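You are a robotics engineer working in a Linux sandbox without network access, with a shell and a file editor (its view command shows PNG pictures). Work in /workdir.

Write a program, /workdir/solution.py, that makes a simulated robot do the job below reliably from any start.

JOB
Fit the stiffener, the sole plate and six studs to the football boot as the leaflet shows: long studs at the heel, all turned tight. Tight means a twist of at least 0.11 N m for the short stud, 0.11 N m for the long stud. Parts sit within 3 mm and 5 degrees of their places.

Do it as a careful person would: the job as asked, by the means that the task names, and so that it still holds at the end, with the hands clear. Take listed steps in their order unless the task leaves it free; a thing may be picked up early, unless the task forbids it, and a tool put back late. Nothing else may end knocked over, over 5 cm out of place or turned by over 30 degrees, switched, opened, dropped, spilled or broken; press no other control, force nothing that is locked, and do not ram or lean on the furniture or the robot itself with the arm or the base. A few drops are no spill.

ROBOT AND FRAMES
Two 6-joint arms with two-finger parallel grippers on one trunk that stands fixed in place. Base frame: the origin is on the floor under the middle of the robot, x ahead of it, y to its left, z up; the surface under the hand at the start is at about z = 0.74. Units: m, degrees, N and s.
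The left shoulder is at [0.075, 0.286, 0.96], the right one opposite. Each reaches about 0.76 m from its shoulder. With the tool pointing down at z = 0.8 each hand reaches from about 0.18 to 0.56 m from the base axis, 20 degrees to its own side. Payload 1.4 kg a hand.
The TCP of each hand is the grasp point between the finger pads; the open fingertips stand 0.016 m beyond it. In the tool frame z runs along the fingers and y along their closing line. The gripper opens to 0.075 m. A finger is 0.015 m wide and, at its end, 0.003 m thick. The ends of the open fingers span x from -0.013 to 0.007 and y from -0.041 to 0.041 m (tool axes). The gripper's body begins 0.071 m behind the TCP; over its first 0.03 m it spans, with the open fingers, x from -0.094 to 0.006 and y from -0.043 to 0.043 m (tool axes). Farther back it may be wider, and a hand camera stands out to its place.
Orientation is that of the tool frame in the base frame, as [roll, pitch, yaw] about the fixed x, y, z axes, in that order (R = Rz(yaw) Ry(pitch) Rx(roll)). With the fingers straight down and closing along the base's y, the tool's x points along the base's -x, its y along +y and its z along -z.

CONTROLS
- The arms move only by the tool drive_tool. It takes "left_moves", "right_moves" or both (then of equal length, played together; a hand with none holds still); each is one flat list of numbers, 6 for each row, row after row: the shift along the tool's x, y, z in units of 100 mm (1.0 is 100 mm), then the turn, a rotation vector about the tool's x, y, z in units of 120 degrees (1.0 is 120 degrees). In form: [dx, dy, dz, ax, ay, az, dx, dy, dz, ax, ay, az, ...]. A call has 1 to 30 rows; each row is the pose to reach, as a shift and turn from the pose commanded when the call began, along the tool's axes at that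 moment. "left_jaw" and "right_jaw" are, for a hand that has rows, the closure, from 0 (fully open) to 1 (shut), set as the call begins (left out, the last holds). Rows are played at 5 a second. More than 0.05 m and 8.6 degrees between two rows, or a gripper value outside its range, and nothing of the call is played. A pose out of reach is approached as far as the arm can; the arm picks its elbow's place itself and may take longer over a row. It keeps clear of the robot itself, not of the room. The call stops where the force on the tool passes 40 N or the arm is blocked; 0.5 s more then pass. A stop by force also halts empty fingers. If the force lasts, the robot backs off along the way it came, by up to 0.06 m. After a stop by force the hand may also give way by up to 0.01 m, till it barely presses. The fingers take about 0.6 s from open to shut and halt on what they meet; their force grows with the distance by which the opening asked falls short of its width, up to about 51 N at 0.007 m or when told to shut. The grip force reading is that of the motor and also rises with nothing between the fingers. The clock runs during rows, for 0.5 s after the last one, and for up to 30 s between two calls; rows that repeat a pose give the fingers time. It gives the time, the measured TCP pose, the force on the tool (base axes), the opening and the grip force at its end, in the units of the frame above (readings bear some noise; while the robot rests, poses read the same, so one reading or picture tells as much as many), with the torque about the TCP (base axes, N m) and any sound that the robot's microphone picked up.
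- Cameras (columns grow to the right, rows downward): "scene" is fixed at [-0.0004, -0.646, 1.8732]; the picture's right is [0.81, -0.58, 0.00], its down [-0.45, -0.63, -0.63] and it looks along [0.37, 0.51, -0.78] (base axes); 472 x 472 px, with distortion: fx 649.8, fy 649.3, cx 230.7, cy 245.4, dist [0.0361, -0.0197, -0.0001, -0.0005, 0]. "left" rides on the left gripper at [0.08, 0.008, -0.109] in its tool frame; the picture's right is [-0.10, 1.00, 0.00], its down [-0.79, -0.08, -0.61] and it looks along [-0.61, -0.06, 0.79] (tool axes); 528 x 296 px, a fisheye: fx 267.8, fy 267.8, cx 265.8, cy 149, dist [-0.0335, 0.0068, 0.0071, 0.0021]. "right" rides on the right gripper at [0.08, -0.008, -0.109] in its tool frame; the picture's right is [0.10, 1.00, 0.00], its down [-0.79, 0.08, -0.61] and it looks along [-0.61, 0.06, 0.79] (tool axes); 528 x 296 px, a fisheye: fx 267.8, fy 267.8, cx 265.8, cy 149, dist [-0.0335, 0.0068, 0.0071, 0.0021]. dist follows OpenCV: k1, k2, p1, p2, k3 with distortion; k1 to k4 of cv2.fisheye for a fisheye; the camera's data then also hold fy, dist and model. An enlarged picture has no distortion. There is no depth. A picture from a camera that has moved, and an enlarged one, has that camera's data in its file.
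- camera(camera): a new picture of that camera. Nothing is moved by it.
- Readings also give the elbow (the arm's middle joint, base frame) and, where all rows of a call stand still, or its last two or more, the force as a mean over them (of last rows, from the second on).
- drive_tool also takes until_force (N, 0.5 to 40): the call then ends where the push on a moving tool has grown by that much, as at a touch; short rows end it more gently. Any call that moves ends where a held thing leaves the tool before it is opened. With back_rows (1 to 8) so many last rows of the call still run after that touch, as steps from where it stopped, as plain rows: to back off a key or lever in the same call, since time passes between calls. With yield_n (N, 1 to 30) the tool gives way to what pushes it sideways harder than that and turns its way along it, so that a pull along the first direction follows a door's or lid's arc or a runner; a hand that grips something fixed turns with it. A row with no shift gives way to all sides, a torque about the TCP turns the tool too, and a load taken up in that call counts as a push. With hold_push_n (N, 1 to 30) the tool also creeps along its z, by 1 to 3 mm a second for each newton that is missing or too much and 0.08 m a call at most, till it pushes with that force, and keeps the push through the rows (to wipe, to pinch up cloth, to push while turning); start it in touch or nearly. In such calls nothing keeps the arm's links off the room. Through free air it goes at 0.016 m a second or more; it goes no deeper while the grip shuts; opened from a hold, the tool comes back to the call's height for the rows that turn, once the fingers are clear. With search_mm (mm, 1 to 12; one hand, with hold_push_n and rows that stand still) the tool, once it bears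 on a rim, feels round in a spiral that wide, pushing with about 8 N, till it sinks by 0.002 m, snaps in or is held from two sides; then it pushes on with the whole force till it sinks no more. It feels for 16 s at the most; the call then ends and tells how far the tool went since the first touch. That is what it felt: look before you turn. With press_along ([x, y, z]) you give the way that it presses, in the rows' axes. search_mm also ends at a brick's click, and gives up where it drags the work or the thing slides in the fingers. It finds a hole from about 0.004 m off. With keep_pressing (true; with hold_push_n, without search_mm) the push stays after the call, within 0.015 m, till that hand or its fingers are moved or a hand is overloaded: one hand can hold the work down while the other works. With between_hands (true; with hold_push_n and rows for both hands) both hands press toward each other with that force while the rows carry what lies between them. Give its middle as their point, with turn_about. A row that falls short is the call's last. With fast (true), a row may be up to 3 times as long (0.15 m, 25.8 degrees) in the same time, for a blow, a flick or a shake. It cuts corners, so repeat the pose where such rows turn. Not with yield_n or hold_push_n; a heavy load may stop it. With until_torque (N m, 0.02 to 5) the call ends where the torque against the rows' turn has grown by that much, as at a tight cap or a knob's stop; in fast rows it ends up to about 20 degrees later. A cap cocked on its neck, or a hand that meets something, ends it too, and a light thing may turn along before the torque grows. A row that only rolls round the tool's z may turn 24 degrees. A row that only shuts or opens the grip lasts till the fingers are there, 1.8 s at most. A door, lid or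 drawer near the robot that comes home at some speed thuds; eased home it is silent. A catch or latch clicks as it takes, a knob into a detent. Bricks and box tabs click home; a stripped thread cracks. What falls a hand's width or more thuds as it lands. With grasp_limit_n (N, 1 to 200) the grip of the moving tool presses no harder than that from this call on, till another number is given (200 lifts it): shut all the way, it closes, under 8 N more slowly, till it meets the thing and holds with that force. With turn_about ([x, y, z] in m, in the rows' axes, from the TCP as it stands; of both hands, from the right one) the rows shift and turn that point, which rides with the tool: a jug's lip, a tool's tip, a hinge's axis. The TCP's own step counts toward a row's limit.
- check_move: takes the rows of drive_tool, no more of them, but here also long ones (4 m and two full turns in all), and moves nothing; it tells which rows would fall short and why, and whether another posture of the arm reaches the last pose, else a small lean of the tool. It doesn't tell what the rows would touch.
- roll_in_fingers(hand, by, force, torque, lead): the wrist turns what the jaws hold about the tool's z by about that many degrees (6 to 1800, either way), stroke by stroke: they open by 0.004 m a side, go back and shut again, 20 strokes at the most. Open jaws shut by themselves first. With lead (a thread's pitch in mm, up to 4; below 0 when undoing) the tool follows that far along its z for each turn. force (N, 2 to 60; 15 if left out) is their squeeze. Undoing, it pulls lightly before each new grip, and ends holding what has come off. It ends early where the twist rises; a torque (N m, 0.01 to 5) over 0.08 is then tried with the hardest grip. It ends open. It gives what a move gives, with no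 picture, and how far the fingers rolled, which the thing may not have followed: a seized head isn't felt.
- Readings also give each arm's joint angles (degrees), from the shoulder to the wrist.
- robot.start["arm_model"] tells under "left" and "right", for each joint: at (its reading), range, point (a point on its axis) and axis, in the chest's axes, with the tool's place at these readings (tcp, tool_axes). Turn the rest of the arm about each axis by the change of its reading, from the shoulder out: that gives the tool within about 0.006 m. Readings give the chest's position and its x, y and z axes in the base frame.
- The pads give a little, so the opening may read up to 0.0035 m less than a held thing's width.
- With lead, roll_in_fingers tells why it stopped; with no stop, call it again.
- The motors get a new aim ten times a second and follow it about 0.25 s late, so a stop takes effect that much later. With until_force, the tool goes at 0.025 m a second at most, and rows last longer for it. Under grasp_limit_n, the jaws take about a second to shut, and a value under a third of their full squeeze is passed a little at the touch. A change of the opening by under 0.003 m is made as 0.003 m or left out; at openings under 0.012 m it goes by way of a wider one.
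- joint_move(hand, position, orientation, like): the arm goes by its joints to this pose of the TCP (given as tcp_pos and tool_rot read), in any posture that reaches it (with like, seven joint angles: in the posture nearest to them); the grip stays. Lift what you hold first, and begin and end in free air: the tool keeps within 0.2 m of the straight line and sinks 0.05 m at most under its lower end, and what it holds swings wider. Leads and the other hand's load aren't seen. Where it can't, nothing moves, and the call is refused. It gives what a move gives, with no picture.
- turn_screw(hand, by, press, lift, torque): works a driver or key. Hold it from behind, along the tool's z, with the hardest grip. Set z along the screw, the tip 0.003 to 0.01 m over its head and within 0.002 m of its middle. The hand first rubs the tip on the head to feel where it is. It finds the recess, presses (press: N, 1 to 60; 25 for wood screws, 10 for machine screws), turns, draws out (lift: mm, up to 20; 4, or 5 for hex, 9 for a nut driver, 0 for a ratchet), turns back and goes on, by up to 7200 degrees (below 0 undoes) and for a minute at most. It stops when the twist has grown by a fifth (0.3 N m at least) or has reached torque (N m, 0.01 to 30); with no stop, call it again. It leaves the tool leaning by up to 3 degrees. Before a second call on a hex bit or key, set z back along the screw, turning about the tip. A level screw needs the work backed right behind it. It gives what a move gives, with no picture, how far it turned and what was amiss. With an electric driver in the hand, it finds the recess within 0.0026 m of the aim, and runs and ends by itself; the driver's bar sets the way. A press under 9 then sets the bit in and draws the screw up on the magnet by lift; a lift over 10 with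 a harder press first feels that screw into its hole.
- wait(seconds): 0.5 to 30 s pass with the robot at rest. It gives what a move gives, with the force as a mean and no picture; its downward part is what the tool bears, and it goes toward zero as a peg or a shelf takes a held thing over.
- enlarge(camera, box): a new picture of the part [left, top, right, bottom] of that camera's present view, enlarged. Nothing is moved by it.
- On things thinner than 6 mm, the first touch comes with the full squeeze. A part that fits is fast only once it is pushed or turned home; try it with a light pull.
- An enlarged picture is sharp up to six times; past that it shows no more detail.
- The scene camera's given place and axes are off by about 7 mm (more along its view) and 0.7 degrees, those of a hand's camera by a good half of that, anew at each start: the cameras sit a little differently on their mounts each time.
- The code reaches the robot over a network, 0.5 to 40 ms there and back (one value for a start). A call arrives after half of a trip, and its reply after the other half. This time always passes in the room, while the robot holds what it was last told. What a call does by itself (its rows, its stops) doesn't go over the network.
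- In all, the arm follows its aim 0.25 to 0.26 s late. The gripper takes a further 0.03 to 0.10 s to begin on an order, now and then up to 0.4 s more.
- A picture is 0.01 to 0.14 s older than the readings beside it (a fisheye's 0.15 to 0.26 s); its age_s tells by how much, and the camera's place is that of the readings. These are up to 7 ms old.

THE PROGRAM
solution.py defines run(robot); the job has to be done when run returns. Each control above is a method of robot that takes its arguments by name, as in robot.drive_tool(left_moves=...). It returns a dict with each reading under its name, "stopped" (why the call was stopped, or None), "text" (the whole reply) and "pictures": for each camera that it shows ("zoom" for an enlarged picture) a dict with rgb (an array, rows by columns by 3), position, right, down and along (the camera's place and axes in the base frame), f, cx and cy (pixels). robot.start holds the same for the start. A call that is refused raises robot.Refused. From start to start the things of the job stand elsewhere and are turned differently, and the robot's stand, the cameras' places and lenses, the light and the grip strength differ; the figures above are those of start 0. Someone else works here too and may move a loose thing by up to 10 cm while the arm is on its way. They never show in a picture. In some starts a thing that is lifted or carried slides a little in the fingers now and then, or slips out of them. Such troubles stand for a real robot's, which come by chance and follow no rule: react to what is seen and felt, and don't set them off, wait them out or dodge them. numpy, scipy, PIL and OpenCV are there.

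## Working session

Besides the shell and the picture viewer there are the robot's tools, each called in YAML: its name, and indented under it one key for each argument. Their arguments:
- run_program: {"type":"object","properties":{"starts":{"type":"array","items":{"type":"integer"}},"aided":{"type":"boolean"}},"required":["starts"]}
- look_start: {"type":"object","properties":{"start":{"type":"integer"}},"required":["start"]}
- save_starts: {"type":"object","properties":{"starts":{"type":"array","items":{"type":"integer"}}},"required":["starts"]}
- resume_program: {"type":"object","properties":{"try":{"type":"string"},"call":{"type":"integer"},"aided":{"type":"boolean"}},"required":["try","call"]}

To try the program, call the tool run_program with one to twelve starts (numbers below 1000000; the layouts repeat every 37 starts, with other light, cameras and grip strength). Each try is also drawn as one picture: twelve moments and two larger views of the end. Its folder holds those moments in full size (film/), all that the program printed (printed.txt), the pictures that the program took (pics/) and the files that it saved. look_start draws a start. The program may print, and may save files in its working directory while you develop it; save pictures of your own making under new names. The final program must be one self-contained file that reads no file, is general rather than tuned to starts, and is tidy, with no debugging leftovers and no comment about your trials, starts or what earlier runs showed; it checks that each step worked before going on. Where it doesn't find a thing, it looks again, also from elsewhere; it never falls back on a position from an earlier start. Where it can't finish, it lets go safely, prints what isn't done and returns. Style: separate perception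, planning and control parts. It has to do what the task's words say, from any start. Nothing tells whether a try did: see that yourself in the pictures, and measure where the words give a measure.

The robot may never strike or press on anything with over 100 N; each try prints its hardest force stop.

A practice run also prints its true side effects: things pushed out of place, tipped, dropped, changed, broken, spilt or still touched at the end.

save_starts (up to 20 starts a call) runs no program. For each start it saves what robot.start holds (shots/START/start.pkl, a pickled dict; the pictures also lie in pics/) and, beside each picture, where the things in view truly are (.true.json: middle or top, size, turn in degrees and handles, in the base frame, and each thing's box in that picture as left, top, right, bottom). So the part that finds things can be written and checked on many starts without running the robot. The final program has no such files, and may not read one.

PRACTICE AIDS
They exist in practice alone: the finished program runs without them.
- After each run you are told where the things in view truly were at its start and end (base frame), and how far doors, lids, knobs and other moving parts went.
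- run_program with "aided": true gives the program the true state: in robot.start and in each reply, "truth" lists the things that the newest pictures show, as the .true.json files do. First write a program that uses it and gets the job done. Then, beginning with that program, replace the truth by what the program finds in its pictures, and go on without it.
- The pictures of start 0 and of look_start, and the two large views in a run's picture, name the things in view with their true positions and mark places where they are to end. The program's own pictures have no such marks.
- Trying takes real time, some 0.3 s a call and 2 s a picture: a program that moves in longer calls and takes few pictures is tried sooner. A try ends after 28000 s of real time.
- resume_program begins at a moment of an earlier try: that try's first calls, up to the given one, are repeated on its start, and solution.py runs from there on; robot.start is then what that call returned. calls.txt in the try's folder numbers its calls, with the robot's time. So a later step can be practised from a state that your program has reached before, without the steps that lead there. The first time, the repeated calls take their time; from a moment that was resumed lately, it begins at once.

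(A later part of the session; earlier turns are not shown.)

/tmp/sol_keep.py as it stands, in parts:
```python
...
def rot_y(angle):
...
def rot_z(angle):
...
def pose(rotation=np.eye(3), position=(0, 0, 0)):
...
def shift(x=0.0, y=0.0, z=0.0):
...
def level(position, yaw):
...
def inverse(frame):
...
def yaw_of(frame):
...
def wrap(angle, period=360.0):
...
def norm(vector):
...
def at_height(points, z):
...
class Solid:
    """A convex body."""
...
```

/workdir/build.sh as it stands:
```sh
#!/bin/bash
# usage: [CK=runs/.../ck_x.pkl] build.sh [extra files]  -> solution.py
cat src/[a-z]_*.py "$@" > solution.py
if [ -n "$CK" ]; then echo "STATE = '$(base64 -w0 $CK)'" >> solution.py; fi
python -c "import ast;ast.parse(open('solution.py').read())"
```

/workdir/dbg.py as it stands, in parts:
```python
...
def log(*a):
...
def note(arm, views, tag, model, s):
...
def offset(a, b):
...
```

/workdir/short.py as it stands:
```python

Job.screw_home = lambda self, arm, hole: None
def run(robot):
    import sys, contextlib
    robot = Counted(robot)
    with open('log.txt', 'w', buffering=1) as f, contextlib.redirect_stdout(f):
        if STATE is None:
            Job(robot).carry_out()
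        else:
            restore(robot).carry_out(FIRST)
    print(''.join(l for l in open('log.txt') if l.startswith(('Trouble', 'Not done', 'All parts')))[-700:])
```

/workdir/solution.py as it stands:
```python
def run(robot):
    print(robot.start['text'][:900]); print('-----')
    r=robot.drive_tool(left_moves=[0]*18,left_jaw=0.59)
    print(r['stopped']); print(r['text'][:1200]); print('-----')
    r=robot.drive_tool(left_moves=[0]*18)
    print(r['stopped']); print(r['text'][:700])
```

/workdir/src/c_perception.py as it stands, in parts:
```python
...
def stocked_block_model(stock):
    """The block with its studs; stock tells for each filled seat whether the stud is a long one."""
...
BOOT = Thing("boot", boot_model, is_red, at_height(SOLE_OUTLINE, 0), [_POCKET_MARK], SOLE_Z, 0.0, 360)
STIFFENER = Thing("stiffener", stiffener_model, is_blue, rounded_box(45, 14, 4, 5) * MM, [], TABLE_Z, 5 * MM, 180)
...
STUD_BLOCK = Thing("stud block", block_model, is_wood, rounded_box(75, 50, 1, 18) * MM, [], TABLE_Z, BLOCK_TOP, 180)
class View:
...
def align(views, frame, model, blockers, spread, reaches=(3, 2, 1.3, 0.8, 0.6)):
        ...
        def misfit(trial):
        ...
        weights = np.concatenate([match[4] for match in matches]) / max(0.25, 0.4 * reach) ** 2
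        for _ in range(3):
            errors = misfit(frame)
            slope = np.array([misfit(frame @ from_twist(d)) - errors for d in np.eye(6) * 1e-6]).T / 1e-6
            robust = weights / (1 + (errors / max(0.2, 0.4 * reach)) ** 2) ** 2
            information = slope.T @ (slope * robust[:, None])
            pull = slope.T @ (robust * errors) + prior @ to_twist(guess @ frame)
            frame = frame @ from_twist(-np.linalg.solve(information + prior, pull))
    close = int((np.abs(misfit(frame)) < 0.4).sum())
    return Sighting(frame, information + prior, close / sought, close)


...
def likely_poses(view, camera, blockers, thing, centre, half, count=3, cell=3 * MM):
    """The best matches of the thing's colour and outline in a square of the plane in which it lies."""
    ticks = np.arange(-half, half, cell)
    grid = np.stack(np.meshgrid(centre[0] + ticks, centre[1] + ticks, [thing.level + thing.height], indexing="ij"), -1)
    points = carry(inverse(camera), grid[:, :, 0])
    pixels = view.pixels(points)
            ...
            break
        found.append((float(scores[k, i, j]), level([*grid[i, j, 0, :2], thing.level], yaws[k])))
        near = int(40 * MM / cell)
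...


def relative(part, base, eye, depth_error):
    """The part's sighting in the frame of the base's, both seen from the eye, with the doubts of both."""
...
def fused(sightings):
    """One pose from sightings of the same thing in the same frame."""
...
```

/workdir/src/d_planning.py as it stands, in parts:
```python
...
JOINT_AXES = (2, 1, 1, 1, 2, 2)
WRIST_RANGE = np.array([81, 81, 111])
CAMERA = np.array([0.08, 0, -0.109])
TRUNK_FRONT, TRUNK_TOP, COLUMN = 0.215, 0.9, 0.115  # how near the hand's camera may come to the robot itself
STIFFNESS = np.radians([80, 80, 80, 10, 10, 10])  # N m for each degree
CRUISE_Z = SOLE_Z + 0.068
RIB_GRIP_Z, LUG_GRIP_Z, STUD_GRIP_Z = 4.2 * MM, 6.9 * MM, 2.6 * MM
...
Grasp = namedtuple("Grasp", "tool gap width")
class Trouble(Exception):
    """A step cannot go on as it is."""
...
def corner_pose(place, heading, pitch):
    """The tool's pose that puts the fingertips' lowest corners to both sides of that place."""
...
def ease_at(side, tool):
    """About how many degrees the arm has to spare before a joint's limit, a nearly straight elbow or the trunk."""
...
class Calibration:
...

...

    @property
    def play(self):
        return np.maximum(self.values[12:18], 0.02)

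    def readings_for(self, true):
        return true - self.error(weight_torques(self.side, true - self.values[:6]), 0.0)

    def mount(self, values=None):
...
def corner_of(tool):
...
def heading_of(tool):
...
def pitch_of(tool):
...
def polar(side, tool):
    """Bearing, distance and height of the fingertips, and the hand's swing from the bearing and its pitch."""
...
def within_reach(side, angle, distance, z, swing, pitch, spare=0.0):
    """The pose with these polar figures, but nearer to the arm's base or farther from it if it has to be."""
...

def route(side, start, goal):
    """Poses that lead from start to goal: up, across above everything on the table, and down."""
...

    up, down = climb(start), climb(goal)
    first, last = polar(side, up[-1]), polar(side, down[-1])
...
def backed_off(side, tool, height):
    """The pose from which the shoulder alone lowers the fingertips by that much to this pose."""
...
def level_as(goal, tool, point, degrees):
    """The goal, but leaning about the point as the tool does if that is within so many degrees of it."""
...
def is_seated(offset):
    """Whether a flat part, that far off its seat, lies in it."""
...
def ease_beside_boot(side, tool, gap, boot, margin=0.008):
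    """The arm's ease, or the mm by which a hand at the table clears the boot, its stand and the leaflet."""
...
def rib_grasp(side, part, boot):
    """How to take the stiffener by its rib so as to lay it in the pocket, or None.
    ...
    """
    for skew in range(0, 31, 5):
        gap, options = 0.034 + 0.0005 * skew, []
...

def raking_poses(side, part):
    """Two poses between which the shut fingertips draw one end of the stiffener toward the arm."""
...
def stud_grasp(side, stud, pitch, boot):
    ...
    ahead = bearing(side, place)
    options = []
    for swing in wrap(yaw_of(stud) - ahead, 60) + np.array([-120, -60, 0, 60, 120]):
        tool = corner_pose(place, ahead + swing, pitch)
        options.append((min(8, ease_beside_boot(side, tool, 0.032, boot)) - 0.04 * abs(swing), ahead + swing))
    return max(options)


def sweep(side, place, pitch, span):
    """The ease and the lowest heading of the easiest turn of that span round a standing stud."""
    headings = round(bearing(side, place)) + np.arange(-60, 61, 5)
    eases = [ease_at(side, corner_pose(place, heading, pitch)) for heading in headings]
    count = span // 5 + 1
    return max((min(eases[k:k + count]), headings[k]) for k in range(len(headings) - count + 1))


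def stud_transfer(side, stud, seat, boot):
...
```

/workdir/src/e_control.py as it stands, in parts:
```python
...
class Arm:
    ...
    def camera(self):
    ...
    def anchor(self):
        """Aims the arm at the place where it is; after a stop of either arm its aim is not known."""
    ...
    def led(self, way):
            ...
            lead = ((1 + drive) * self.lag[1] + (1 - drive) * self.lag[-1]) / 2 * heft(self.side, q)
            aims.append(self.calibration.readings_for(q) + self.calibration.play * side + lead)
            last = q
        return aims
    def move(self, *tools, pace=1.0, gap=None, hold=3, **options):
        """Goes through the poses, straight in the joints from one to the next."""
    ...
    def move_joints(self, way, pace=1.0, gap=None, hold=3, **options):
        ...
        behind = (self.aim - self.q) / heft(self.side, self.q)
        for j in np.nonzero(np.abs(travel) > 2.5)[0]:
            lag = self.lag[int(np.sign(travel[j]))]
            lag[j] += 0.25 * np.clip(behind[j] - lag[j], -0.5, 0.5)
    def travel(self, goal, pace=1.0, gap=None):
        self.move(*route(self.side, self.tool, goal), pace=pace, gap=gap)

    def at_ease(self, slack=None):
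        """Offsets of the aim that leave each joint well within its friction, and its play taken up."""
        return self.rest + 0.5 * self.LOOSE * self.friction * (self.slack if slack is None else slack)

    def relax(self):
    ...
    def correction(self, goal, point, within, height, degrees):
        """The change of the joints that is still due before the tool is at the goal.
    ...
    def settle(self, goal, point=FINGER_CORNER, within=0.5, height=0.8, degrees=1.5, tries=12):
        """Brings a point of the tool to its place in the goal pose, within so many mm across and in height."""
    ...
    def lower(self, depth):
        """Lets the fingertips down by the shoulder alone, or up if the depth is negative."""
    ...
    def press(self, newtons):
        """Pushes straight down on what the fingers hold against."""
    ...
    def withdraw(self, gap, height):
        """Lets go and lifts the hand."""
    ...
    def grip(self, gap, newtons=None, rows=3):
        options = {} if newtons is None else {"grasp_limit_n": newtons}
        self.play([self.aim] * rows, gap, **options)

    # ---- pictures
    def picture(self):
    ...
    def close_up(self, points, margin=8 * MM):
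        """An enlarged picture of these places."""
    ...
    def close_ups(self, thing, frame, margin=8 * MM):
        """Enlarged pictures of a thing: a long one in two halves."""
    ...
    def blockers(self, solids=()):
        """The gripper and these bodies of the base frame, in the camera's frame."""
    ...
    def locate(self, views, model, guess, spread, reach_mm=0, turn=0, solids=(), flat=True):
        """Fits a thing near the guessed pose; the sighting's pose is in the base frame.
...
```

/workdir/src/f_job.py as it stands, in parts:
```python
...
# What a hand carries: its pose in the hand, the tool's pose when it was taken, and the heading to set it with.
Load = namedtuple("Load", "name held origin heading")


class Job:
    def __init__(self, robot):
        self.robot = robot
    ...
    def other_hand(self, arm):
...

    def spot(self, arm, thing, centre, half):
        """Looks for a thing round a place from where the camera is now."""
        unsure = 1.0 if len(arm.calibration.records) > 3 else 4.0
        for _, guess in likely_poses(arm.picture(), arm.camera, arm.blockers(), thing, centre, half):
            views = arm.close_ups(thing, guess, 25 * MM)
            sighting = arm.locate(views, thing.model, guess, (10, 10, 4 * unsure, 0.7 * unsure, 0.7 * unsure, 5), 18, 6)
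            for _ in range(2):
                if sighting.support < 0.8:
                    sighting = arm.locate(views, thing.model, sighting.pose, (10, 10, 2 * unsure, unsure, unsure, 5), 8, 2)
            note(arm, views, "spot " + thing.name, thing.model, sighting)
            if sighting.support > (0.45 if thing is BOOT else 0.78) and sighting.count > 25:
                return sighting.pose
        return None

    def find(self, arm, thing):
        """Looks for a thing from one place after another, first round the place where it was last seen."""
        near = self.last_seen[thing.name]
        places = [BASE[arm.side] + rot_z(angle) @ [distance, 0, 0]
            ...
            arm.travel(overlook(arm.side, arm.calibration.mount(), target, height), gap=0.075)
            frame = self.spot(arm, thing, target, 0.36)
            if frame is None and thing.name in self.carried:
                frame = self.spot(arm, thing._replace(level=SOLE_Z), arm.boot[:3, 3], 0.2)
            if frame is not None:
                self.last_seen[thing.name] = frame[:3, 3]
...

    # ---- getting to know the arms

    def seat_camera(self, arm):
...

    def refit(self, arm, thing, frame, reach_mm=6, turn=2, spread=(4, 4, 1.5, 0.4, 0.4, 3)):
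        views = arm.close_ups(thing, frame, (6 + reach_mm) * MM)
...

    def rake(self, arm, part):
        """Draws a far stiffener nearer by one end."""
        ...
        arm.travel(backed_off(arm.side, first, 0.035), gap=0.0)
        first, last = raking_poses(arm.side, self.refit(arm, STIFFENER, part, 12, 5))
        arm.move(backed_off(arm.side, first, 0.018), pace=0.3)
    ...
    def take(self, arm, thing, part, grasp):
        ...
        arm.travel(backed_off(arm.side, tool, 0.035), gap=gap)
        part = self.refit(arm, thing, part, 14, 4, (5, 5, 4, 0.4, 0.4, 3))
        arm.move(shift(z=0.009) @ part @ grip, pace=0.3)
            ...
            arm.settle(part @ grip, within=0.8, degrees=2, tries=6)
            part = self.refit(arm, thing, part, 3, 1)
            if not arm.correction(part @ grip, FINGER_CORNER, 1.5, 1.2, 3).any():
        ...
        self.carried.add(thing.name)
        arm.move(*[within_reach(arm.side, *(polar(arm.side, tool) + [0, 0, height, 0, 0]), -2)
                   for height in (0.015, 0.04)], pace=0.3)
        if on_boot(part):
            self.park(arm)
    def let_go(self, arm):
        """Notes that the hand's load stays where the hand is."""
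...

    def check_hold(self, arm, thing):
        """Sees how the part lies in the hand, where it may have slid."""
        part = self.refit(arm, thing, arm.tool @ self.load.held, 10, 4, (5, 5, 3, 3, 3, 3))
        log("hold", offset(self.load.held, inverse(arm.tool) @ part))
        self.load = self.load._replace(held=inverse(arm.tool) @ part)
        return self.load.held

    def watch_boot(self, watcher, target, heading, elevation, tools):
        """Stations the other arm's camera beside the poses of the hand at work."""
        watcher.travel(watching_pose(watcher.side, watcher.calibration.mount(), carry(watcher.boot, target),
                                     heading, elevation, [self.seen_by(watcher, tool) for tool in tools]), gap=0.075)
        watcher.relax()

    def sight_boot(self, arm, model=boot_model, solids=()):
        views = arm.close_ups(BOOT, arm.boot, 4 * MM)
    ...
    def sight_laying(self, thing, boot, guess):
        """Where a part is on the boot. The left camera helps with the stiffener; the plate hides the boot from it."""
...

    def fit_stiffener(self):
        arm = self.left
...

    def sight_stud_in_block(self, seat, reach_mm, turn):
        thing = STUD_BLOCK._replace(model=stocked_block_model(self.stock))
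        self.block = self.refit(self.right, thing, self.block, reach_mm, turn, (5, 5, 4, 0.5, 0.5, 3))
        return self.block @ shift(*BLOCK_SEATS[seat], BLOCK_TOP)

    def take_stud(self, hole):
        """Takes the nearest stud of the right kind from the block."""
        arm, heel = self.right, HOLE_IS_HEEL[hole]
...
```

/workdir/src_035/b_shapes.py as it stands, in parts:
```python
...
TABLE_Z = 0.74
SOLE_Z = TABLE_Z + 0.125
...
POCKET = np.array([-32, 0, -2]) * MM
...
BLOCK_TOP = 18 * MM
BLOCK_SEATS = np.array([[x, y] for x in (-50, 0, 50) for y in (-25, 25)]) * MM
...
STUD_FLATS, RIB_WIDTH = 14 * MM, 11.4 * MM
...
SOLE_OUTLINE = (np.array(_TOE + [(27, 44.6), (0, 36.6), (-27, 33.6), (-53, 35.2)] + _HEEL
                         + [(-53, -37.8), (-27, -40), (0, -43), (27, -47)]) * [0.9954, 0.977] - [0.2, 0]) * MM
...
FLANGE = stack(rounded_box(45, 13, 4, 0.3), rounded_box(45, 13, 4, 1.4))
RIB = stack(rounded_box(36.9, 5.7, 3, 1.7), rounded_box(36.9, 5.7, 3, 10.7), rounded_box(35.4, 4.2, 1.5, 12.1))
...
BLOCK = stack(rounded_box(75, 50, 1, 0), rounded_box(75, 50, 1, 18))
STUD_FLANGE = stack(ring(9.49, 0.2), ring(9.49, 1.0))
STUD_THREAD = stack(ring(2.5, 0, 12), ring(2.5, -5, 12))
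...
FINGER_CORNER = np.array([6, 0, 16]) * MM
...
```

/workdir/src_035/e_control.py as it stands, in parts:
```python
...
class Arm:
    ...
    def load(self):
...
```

View /workdir/v/a.png

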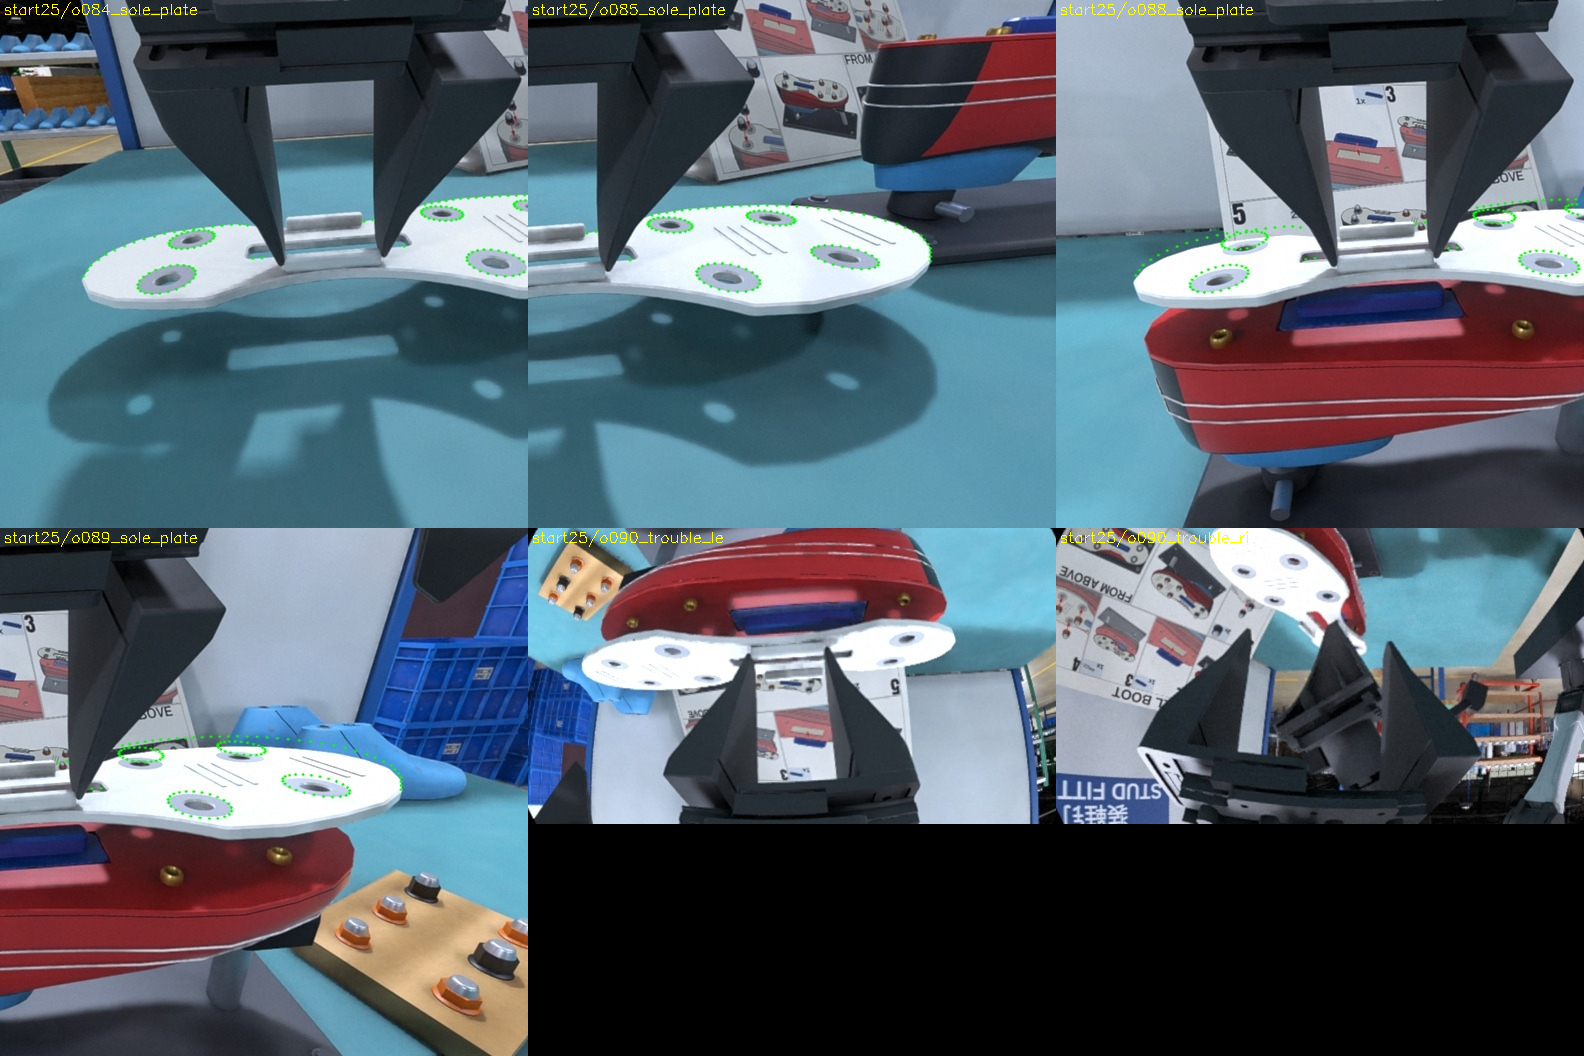

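```bash
cd /workdir && cat > ed.py <<'E'
P,D,C,J,S='src/c_perception.py','src/d_planning.py','src/e_control.py','src/f_job.py','src/b_shapes.py'
def sub(f,a,b,n=1):
    s=open(f).read(); assert s.count(a)>=1,(f,a); assert n==0 or s.count(a)==n,(f,a,s.count(a)); open(f,'w').write(s.replace(a,b))
def between(f,a,b,new):
    s=open(f).read(); i=s.index(a); k=s.index(b,i); open(f,'w').write(s[:i]+new+s[k:])
E
python - <<'E'
from ed import *
sub(P,'''    close = int((np.abs(misfit(frame)) < 0.4).sum())
''','''    pixel = np.concatenate([np.linalg.norm(match[3], axis=1) for match in matches])
    close = int((np.abs(misfit(frame)) < np.maximum(0.4, pixel)).sum())
''')
sub(S,'''STUD_FLANGE = ''','''BOOT_BODY = Solid(np.vstack([at_height(SOLE_OUTLINE * 1.1, z) for z in (-0.04, 0.02)]))
STUD_FLANGE = ''')
between(D,"    for skew in range(0, 31, 5):","def raking_poses",'''    options = []
    for ahead, pitch in product((-0.016, 0, 0.016), (38, 42, 46, 50)):
        grip = corner_pose([ahead, 0, RIB_GRIP_Z], 0, pitch)
        laying = ease_at(side, boot @ shift(*(POCKET + 0.02 * UP)) @ grip)
        for skew, flip in product(range(-30, 31, 5), (0, 180)):
            tool = part @ pose(rot_z(flip)) @ level([ahead, 0, 0], skew) @ shift(-ahead) @ grip
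            gap = 0.034 + 0.0005 * abs(skew)
            taking = ease_beside_boot(side, tool, gap, boot, 0.012)
            if taking >= 2 and laying >= 0:
                spare = min(8, taking, laying, ease_at(side, raised(side, tool, CRUISE_Z, 4)))
                options.append((spare - 150 * abs(ahead) - 0.2 * pitch - 0.2 * abs(skew), Grasp(tool, gap, RIB_WIDTH)))
    return max(options, key=lambda option: option[0])[1] if options else None


''')
between(D,"def route(side","    up, down = climb",'''def raised(side, tool, z, spare=0.0):
    """The pose with the fingertips at that height."""
    angle, distance, _, swing, pitch = polar(side, tool)
    return within_reach(side, angle, distance, z, swing, pitch, spare)


def route(side, start, goal):
    """Poses that lead from start to goal: up, across above everything on the table, and down."""
    def climb(tool):
        z = corner_of(tool)[2]
        heights = np.linspace(z, CRUISE_Z, 2 + int((CRUISE_Z - z) / 0.03))[1:] if z < CRUISE_Z else []
        return [tool] + [raised(side, tool, height) for height in heights]

''')
sub(J,'''        arm.move(*[within_reach(arm.side, *(polar(arm.side, tool) + [0, 0, height, 0, 0]), -2)
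                   for height in (0.015, 0.04)], pace=0.3)
''','''        arm.move(*[raised(arm.side, tool, corner_of(tool)[2] + height, -2) for height in (0.015, 0.04)], pace=0.3)
''')
sub(D,"WRIST_RANGE = np.array([81, 81, 111])\n","WRIST_RANGE = np.array([81, 81, 111])\nAIM_RANGE = np.array([180, 180, 171, 87, 87, 117])\n")
# control
sub(C,'''            aims.append(self.calibration.readings_for(q) + self.calibration.play * side + lead)
''','''            aim = self.calibration.readings_for(q) + self.calibration.play * side + lead
            aims.append(np.clip(aim, -AIM_RANGE, AIM_RANGE))
''')
sub(C,'''        for j in np.nonzero(np.abs(travel) > 2.5)[0]:
''','''        for j in np.nonzero((np.abs(travel) > 2.5) & (not self.strained))[0]:
''')
sub(C,'''        self.move(*route(self.side, self.tool, goal), pace=pace, gap=gap)
''','''        self.move(*route(self.side, self.tool, goal), pace=pace, gap=gap)
        if self.strained:
            log("strained", self.aim - self.q)
            self.anchor()
            self.move(goal, pace=0.3)
''')
sub(C,'''    @property
    def holds(self):''','''    @property
    def strained(self):
        """Whether a joint is farther from its aim than friction explains."""
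        return bool((np.abs(self.aim - self.q - self.rest) > self.friction + 1.2).any())

    @property
    def holds(self):''')
sub(C,'''        options = {} if newtons is None else {"grasp_limit_n": newtons}
        self.play([self.aim] * rows, gap, **options)
''','''        """Sets the jaws. A hand that bears on something may be taken as stopped, and is then told again."""
        options = {} if newtons is None else {"grasp_limit_n": newtons}
        try:
            self.play([self.aim] * rows, gap, **options)
        except Stopped:
            self.play([self.aim] * rows, gap, **options)
''')
# job
between(J,"    def spot(self","    def find(self",'''    def spot(self, arm, thing, centre, half):
        """Looks for a thing round a place from where the camera is now."""
        unsure = 1.0 if len(arm.calibration.records) > 3 else 4.0
        hidden = arm.blockers([BOOT_BODY.moved(arm.boot)] if thing.level == TABLE_Z else [])
        for guess in likely_poses(arm.picture(), arm.camera, hidden, thing, centre, half):
            views = arm.close_ups(thing, guess, 25 * MM)
            sighting = arm.locate(views, thing.model, guess, (10, 10, 4 * unsure, 0.7 * unsure, 0.7 * unsure, 5), 18, 6)
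            for _ in range(2):
                if sighting.support < 0.85:
                    spread = (10, 10, 2 * unsure, unsure, unsure, 5)
                    sighting = arm.locate(views, thing.model, sighting.pose, spread, 8, 2)
            note(arm, views, "spot " + thing.name, thing.model, sighting)
            if sighting.support > (0.45 if thing is BOOT else 0.83) and sighting.count > 25:
                return sighting.pose
        return None

''')
sub(P,"found.append((float(scores[k, i, j]), level([*grid[i, j, 0, :2], thing.level], yaws[k])))","found.append(level([*grid[i, j, 0, :2], thing.level], yaws[k]))")
sub(J,'''            frame = self.spot(arm, thing, target, 0.36)
            if frame is None and thing.name in self.carried:
                frame = self.spot(arm, thing._replace(level=SOLE_Z), arm.boot[:3, 3], 0.2)
''','''            frame = None
            if thing.name in self.carried:
                frame = self.spot(arm, thing._replace(level=SOLE_Z), arm.boot[:3, 3], 0.17)
            if frame is None:
                frame = self.spot(arm, thing, target, 0.36)
''')
sub(J,'''    # ---- getting to know the arms
''','''    def sight(self, arm, thing, frame, spread, reach_mm, turn=0, solids=(), details=()):
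        """Sights a thing near that pose, more widely if need be; details are places to enlarge as well."""
        for reach in (reach_mm, 2 * reach_mm + 4):
            views = arm.close_ups(thing, frame, (6 + reach) * MM)
            views += [arm.close_up([place], (25 + reach) * MM) for place in details]
            sighting = arm.locate(views, thing.model, frame, spread, reach, turn, solids)
            note(arm, views, thing.name, thing.model, sighting)
            if sighting.support > 0.6:
                return sighting
        raise Trouble("the %s camera doesn't see the %s where it should be" % (arm.side, thing.name))

    # ---- getting to know the arms
''')
between(J,"    def refit(self","    def rake(self","")
sub(J,"self.refit(arm, STIFFENER, part, 12, 5))","self.sight(arm, STIFFENER, part, LYING, 12, 5).pose)")
sub(J,"self.refit(arm, thing, part, 14, 4, (5, 5, 4, 0.4, 0.4, 3))","self.sight(arm, thing, part, LYING, 14, 4).pose")
sub(J,"self.refit(arm, thing, part, 3, 1)","self.sight(arm, thing, part, (4, 4, 1.5, 0.4, 0.4, 3), 3, 1).pose")
sub(J,'''Load = namedtuple("Load", "name held origin heading")
''','''Load = namedtuple("Load", "name held origin heading")

# How far (mm and degrees along each axis) a thing may be from where it is expected.
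LYING, STANDING_FAST, HELD = (5, 5, 4, 0.4, 0.4, 3), (2, 2, 2, 0.5, 0.5, 0.5), (4, 4, 3, 1.5, 1.5, 2)
''')
between(J,"    def check_hold(self","    def watch_boot(",'''    def check_hold(self, arm, thing):
        """Sees how the part lies in the hand, where it may have slid or swung between the pads."""
        views = arm.close_ups(thing, arm.tool @ self.load.held, 20 * MM)
        for swing in (0, 5, -5, 11, -11, 18, -18):
            guess = arm.tool @ pose(rot_y(swing), FINGER_CORNER) @ shift(*-FINGER_CORNER) @ self.load.held
            sighting = arm.locate(views, thing.model, guess, (5, 5, 3, 3, 3, 3), 10, 4)
            note(arm, views, thing.name, thing.model, sighting)
            if sighting.support > 0.75:
                log("hold", offset(self.load.held, inverse(arm.tool) @ sighting.pose))
                self.load = self.load._replace(held=inverse(arm.tool) @ sighting.pose)
                return self.load.held
        raise Trouble("the %s has slid far in the fingers" % thing.name)

''')
between(J,"    def sight_boot(self","    def fit_stiffener(",'''    def sight_laying(self, thing, boot, guess, part):
        """Where a part is on the boot; boot is the right arm's sighting, part about where the left arm has it.

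        The left camera helps with the stiffener; the plate hides the boot from it.
        """
        left, right = self.left, self.right
        seen = self.sight(right, thing, boot.pose @ guess, HELD, 3, 1, self.other_hand(right))
        sightings = [relative(seen, boot, right.camera[:3, 3], 0.002)]
        if thing is STIFFENER:
            seen = self.sight(left, thing, part, HELD, 3, 1)
            below = seen.pose @ inverse(sightings[0].pose)
            below = self.sight(left, BOOT, level(below[:3, 3], yaw_of(left.boot)), STANDING_FAST, 4, 0,
                               [solid.moved(seen.pose) for solid in (FLANGE, RIB)])
            sightings.append(relative(seen, below, left.camera[:3, 3], 0.002))
        log("   sightings", [offset(guess, s.pose) for s in sightings])
        return fused(sightings)

    def lay(self, thing, seat, hover, heading, degrees):
        """Brings the held part to its seat on the boot, as the other arm's camera guides it, and lets it go."""
        arm, held = self.left, self.check_hold(self.left, thing)
        goal = arm.boot @ seat @ inverse(held)
        self.watch_boot(self.right, seat[:3, 3], heading, 38, [goal, shift(z=0.07) @ goal])
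        under = BOOT if thing is STIFFENER else BOOT._replace(model=stiffened_boot_model)
        boot = self.sight(self.right, under, self.right.boot, STANDING_FAST, 4)
        arm.travel(backed_off(arm.side, goal, 0.035), pace=0.6)
        held = self.check_hold(arm, thing)
        point, goal = held[:3, 3], arm.boot @ seat @ inverse(held)

        def look():
            """The part's offset from its seat, and the tool's pose that would seat it."""
            part = arm.tool @ held
            where = self.sight_laying(thing, boot, seat @ inverse(goal @ held) @ part, part)
            log("lay", offset(seat, where))
            return inverse(seat) @ where, part @ inverse(where) @ seat @ inverse(held)

        def above(lean):
            return level_as(backed_off(arm.side, goal, hover), arm.tool, point, lean)

        for _ in range(4):
            arm.move(backed_off(arm.side, goal, hover + 0.008), pace=0.3)
            for _ in range(6):
                arm.settle(above(1.5), point, 0.4, 1.5, degrees, tries=5)
                off, goal = look()
                if not arm.correction(above(2.2), point, 0.7, 2.5, 1.4 * degrees).any():
                    break
            arm.lower(off[2, 3] + 0.003)
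            arm.press(3)
            log("pressed")
            off, goal = look()
            if is_seated(off):
                break
            arm.lower(-hover)
        else:
            raise Trouble("the %s doesn't go home" % thing.name)
        part = arm.tool @ held
        self.let_go(arm)
        arm.withdraw(arm.gap + 0.02, 0.035)
        off = inverse(seat) @ self.sight_laying(thing, boot, seat @ off, part)
        log("let go", offset(np.eye(4), off))
        if not is_seated(off):
            raise Trouble("the %s has left its seat" % thing.name)

''')
between(J,"    def sight_stud_in_block(","    def take_stud(",'''    def sight_stud_in_block(self, seat, reach_mm, turn):
        thing, stud = STUD_BLOCK._replace(model=stocked_block_model(self.stock)), shift(*BLOCK_SEATS[seat], BLOCK_TOP)
        self.block = self.sight(self.right, thing, self.block, LYING, reach_mm, turn,
                                details=[(self.block @ stud)[:3, 3]]).pose
        return self.block @ stud

''')
E
./build.sh dbg.py short.py; cat > t8.py <<'E'
from lib import *
import time
L=pickle.load(open('layouts.pkl','rb'))
rng=np.random.default_rng(0)
def worst(side,a,b): return min(ease_at(side,t) for t in route(side,a,b))
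t=time.time();n=0
for moved in (0,.1):
  out=[]
  for s,l in L.items():
    if 'stiffener' not in l: continue
    boot=level([rng.uniform(.515,.547),0,SOLE_Z],-90); b=l['stiffener']
    B=level(np.array([*b['centre'][:2],TABLE_Z])+rot_z(rng.uniform(0,360))[:,0]*moved,b['yaw']); n+=1
    g=rib_grasp('left',B,boot)
    if g is None: out.append('%d:rake(%.2f %.2f %d)'%(s,B[0,3],B[1,3],b['yaw'])); continue
    sk=wrap(heading_of(g.tool)-yaw_of(B),180); part=level(corner_of(g.tool),sk)@shift(*-corner_of(g.tool))@B
    if abs(wrap(heading_of(g.tool)-yaw_of(part)))>90: part=part@pose(rot_z(180))
    goal=boot@shift(*POCKET)@inverse(inverse(g.tool)@part)
    out.append('%d:p%d s%d e%d/%d'%(s,round(pitch_of(g.tool)),round(sk),ease_at('left',g.tool),worst('left',g.tool,backed_off('left',goal,.035))))
  print(moved,' | '.join(out))
print((time.time()-t)/n)
E
python t8.py
```

```text
0 0:p50 s10 e9/0 | 1:p42 s25 e23/1 | 2:p50 s10 e5/0 | 3:p46 s25 e4/0 | 4:p50 s-20 e33/2 | 5:p50 s30 e6/1 | 6:p50 s10 e5/0 | 7:p50 s0 e23/2 | 8:rake(0.71 0.30 -94) | 9:p46 s30 e5/0 | 10:p42 s-20 e22/1 | 11:rake(0.66 0.21 -107) | 12:p50 s-30 e32/1 | 13:p50 s-15 e11/0 | 14:p50 s20 e11/0 | 16:p46 s30 e4/0 | 17:rake(0.70 0.25 -114) | 18:p46 s25 e5/0 | 19:p50 s0 e7/0 | 20:p50 s25 e5/0 | 21:p42 s0 e15/0 | 22:p42 s-25 e4/1 | 23:p50 s15 e11/3 | 24:p50 s-25 e4/1 | 25:rake(0.74 0.27 -101) | 26:p50 s25 e8/0 | 27:p50 s10 e16/0 | 28:p42 s5 e11/0 | 29:p42 s-5 e6/0 | 30:p42 s5 e11/0 | 31:p46 s30 e11/0 | 32:p38 s-5 e11/0 | 33:p46 s5 e5/0 | 34:p46 s0 e26/2 | 35:p46 s30 e4/0 | 36:p50 s-10 e34/1
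0.1 0:rake(0.76 0.25 -58) | 1:p50 s0 e17/2 | 2:rake(0.67 0.26 -93) | 3:p50 s0 e14/0 | 4:p50 s0 e34/1 | 5:p50 s30 e5/1 | 6:rake(0.56 0.09 -98) | 7:p46 s-10 e5/0 | 8:rake(0.70 0.20 -94) | 9:rake(0.72 0.17 -101) | 10:p38 s25 e7/0 | 11:rake(0.75 0.18 -107) | 12:p38 s-30 e3/0 | 13:rake(0.70 0.20 -120) | 14:p46 s30 e4/0 | 16:rake(0.76 0.28 -74) | 17:rake(0.60 0.23 -114) | 18:rake(0.69 0.26 -96) | 19:rake(0.59 0.10 -78) | 20:rake(0.70 0.20 -106) | 21:p46 s-20 e4/0 | 22:p46 s20 e9/0 | 23:rake(0.73 0.26 -72) | 24:rake(0.79 0.34 -117) | 25:p46 s-25 e7/1 | 26:p50 s-20 e33/0 | 27:p46 s-15 e25/2 | 28:p50 s15 e6/0 | 29:p42 s0 e13/0 | 30:p50 s0 e20/1 | 31:p50 s0 e13/0 | 32:p46 s0 e28/1 | 33:p50 s0 e23/1 | 34:p50 s0 e39/0 | 35:p46 s0 e8/0 | 36:p50 s0 e23/0
0.10853555136256748
```

```bash
cd /workdir && python - <<'E'
from ed import *
sub(D,'''                spare = min(8, taking, laying, ease_at(side, raised(side, tool, CRUISE_Z, 4)))
                options.append((spare - 150 * abs(ahead) - 0.2 * pitch - 0.2 * abs(skew), Grasp(tool, gap, RIB_WIDTH)))
''','''                spare = min(7, taking, laying, ease_at(side, raised(side, tool, CRUISE_Z, 4)))
                cost = 150 * abs(ahead) + 0.2 * abs(skew) + 0.04 * (pitch - 38) ** 2
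                options.append((spare - cost, Grasp(tool, gap, RIB_WIDTH)))
''')
E
./build.sh dbg.py short.py; python t8.py | head -1
```

```text
0 0:p46 s10 e6/0 | 1:p42 s25 e23/1 | 2:p46 s10 e6/0 | 3:p46 s25 e4/0 | 4:p42 s-10 e26/1 | 5:p46 s30 e3/0 | 6:p46 s10 e5/1 | 7:p46 s0 e22/0 | 8:rake(0.71 0.30 -94) | 9:p46 s30 e5/0 | 10:p38 s-10 e17/0 | 11:rake(0.66 0.21 -107) | 12:p42 s-20 e25/0 | 13:p46 s-10 e5/0 | 14:p46 s15 e5/0 | 16:p46 s30 e4/0 | 17:rake(0.70 0.25 -114) | 18:p42 s-20 e10/1 | 19:p42 s0 e5/2 | 20:p46 s25 e4/0 | 21:p42 s0 e15/0 | 22:p42 s-25 e4/1 | 23:p42 s15 e6/0 | 24:p46 s-30 e2/1 | 25:rake(0.74 0.27 -101) | 26:p46 s25 e9/0 | 27:p46 s5 e13/0 | 28:p42 s5 e11/0 | 29:p42 s-5 e6/0 | 30:p42 s5 e11/0 | 31:p42 s25 e5/0 | 32:p38 s-5 e11/0 | 33:p42 s10 e8/0 | 34:p42 s0 e24/2 | 35:p46 s30 e4/0 | 36:p42 s0 e28/0
```

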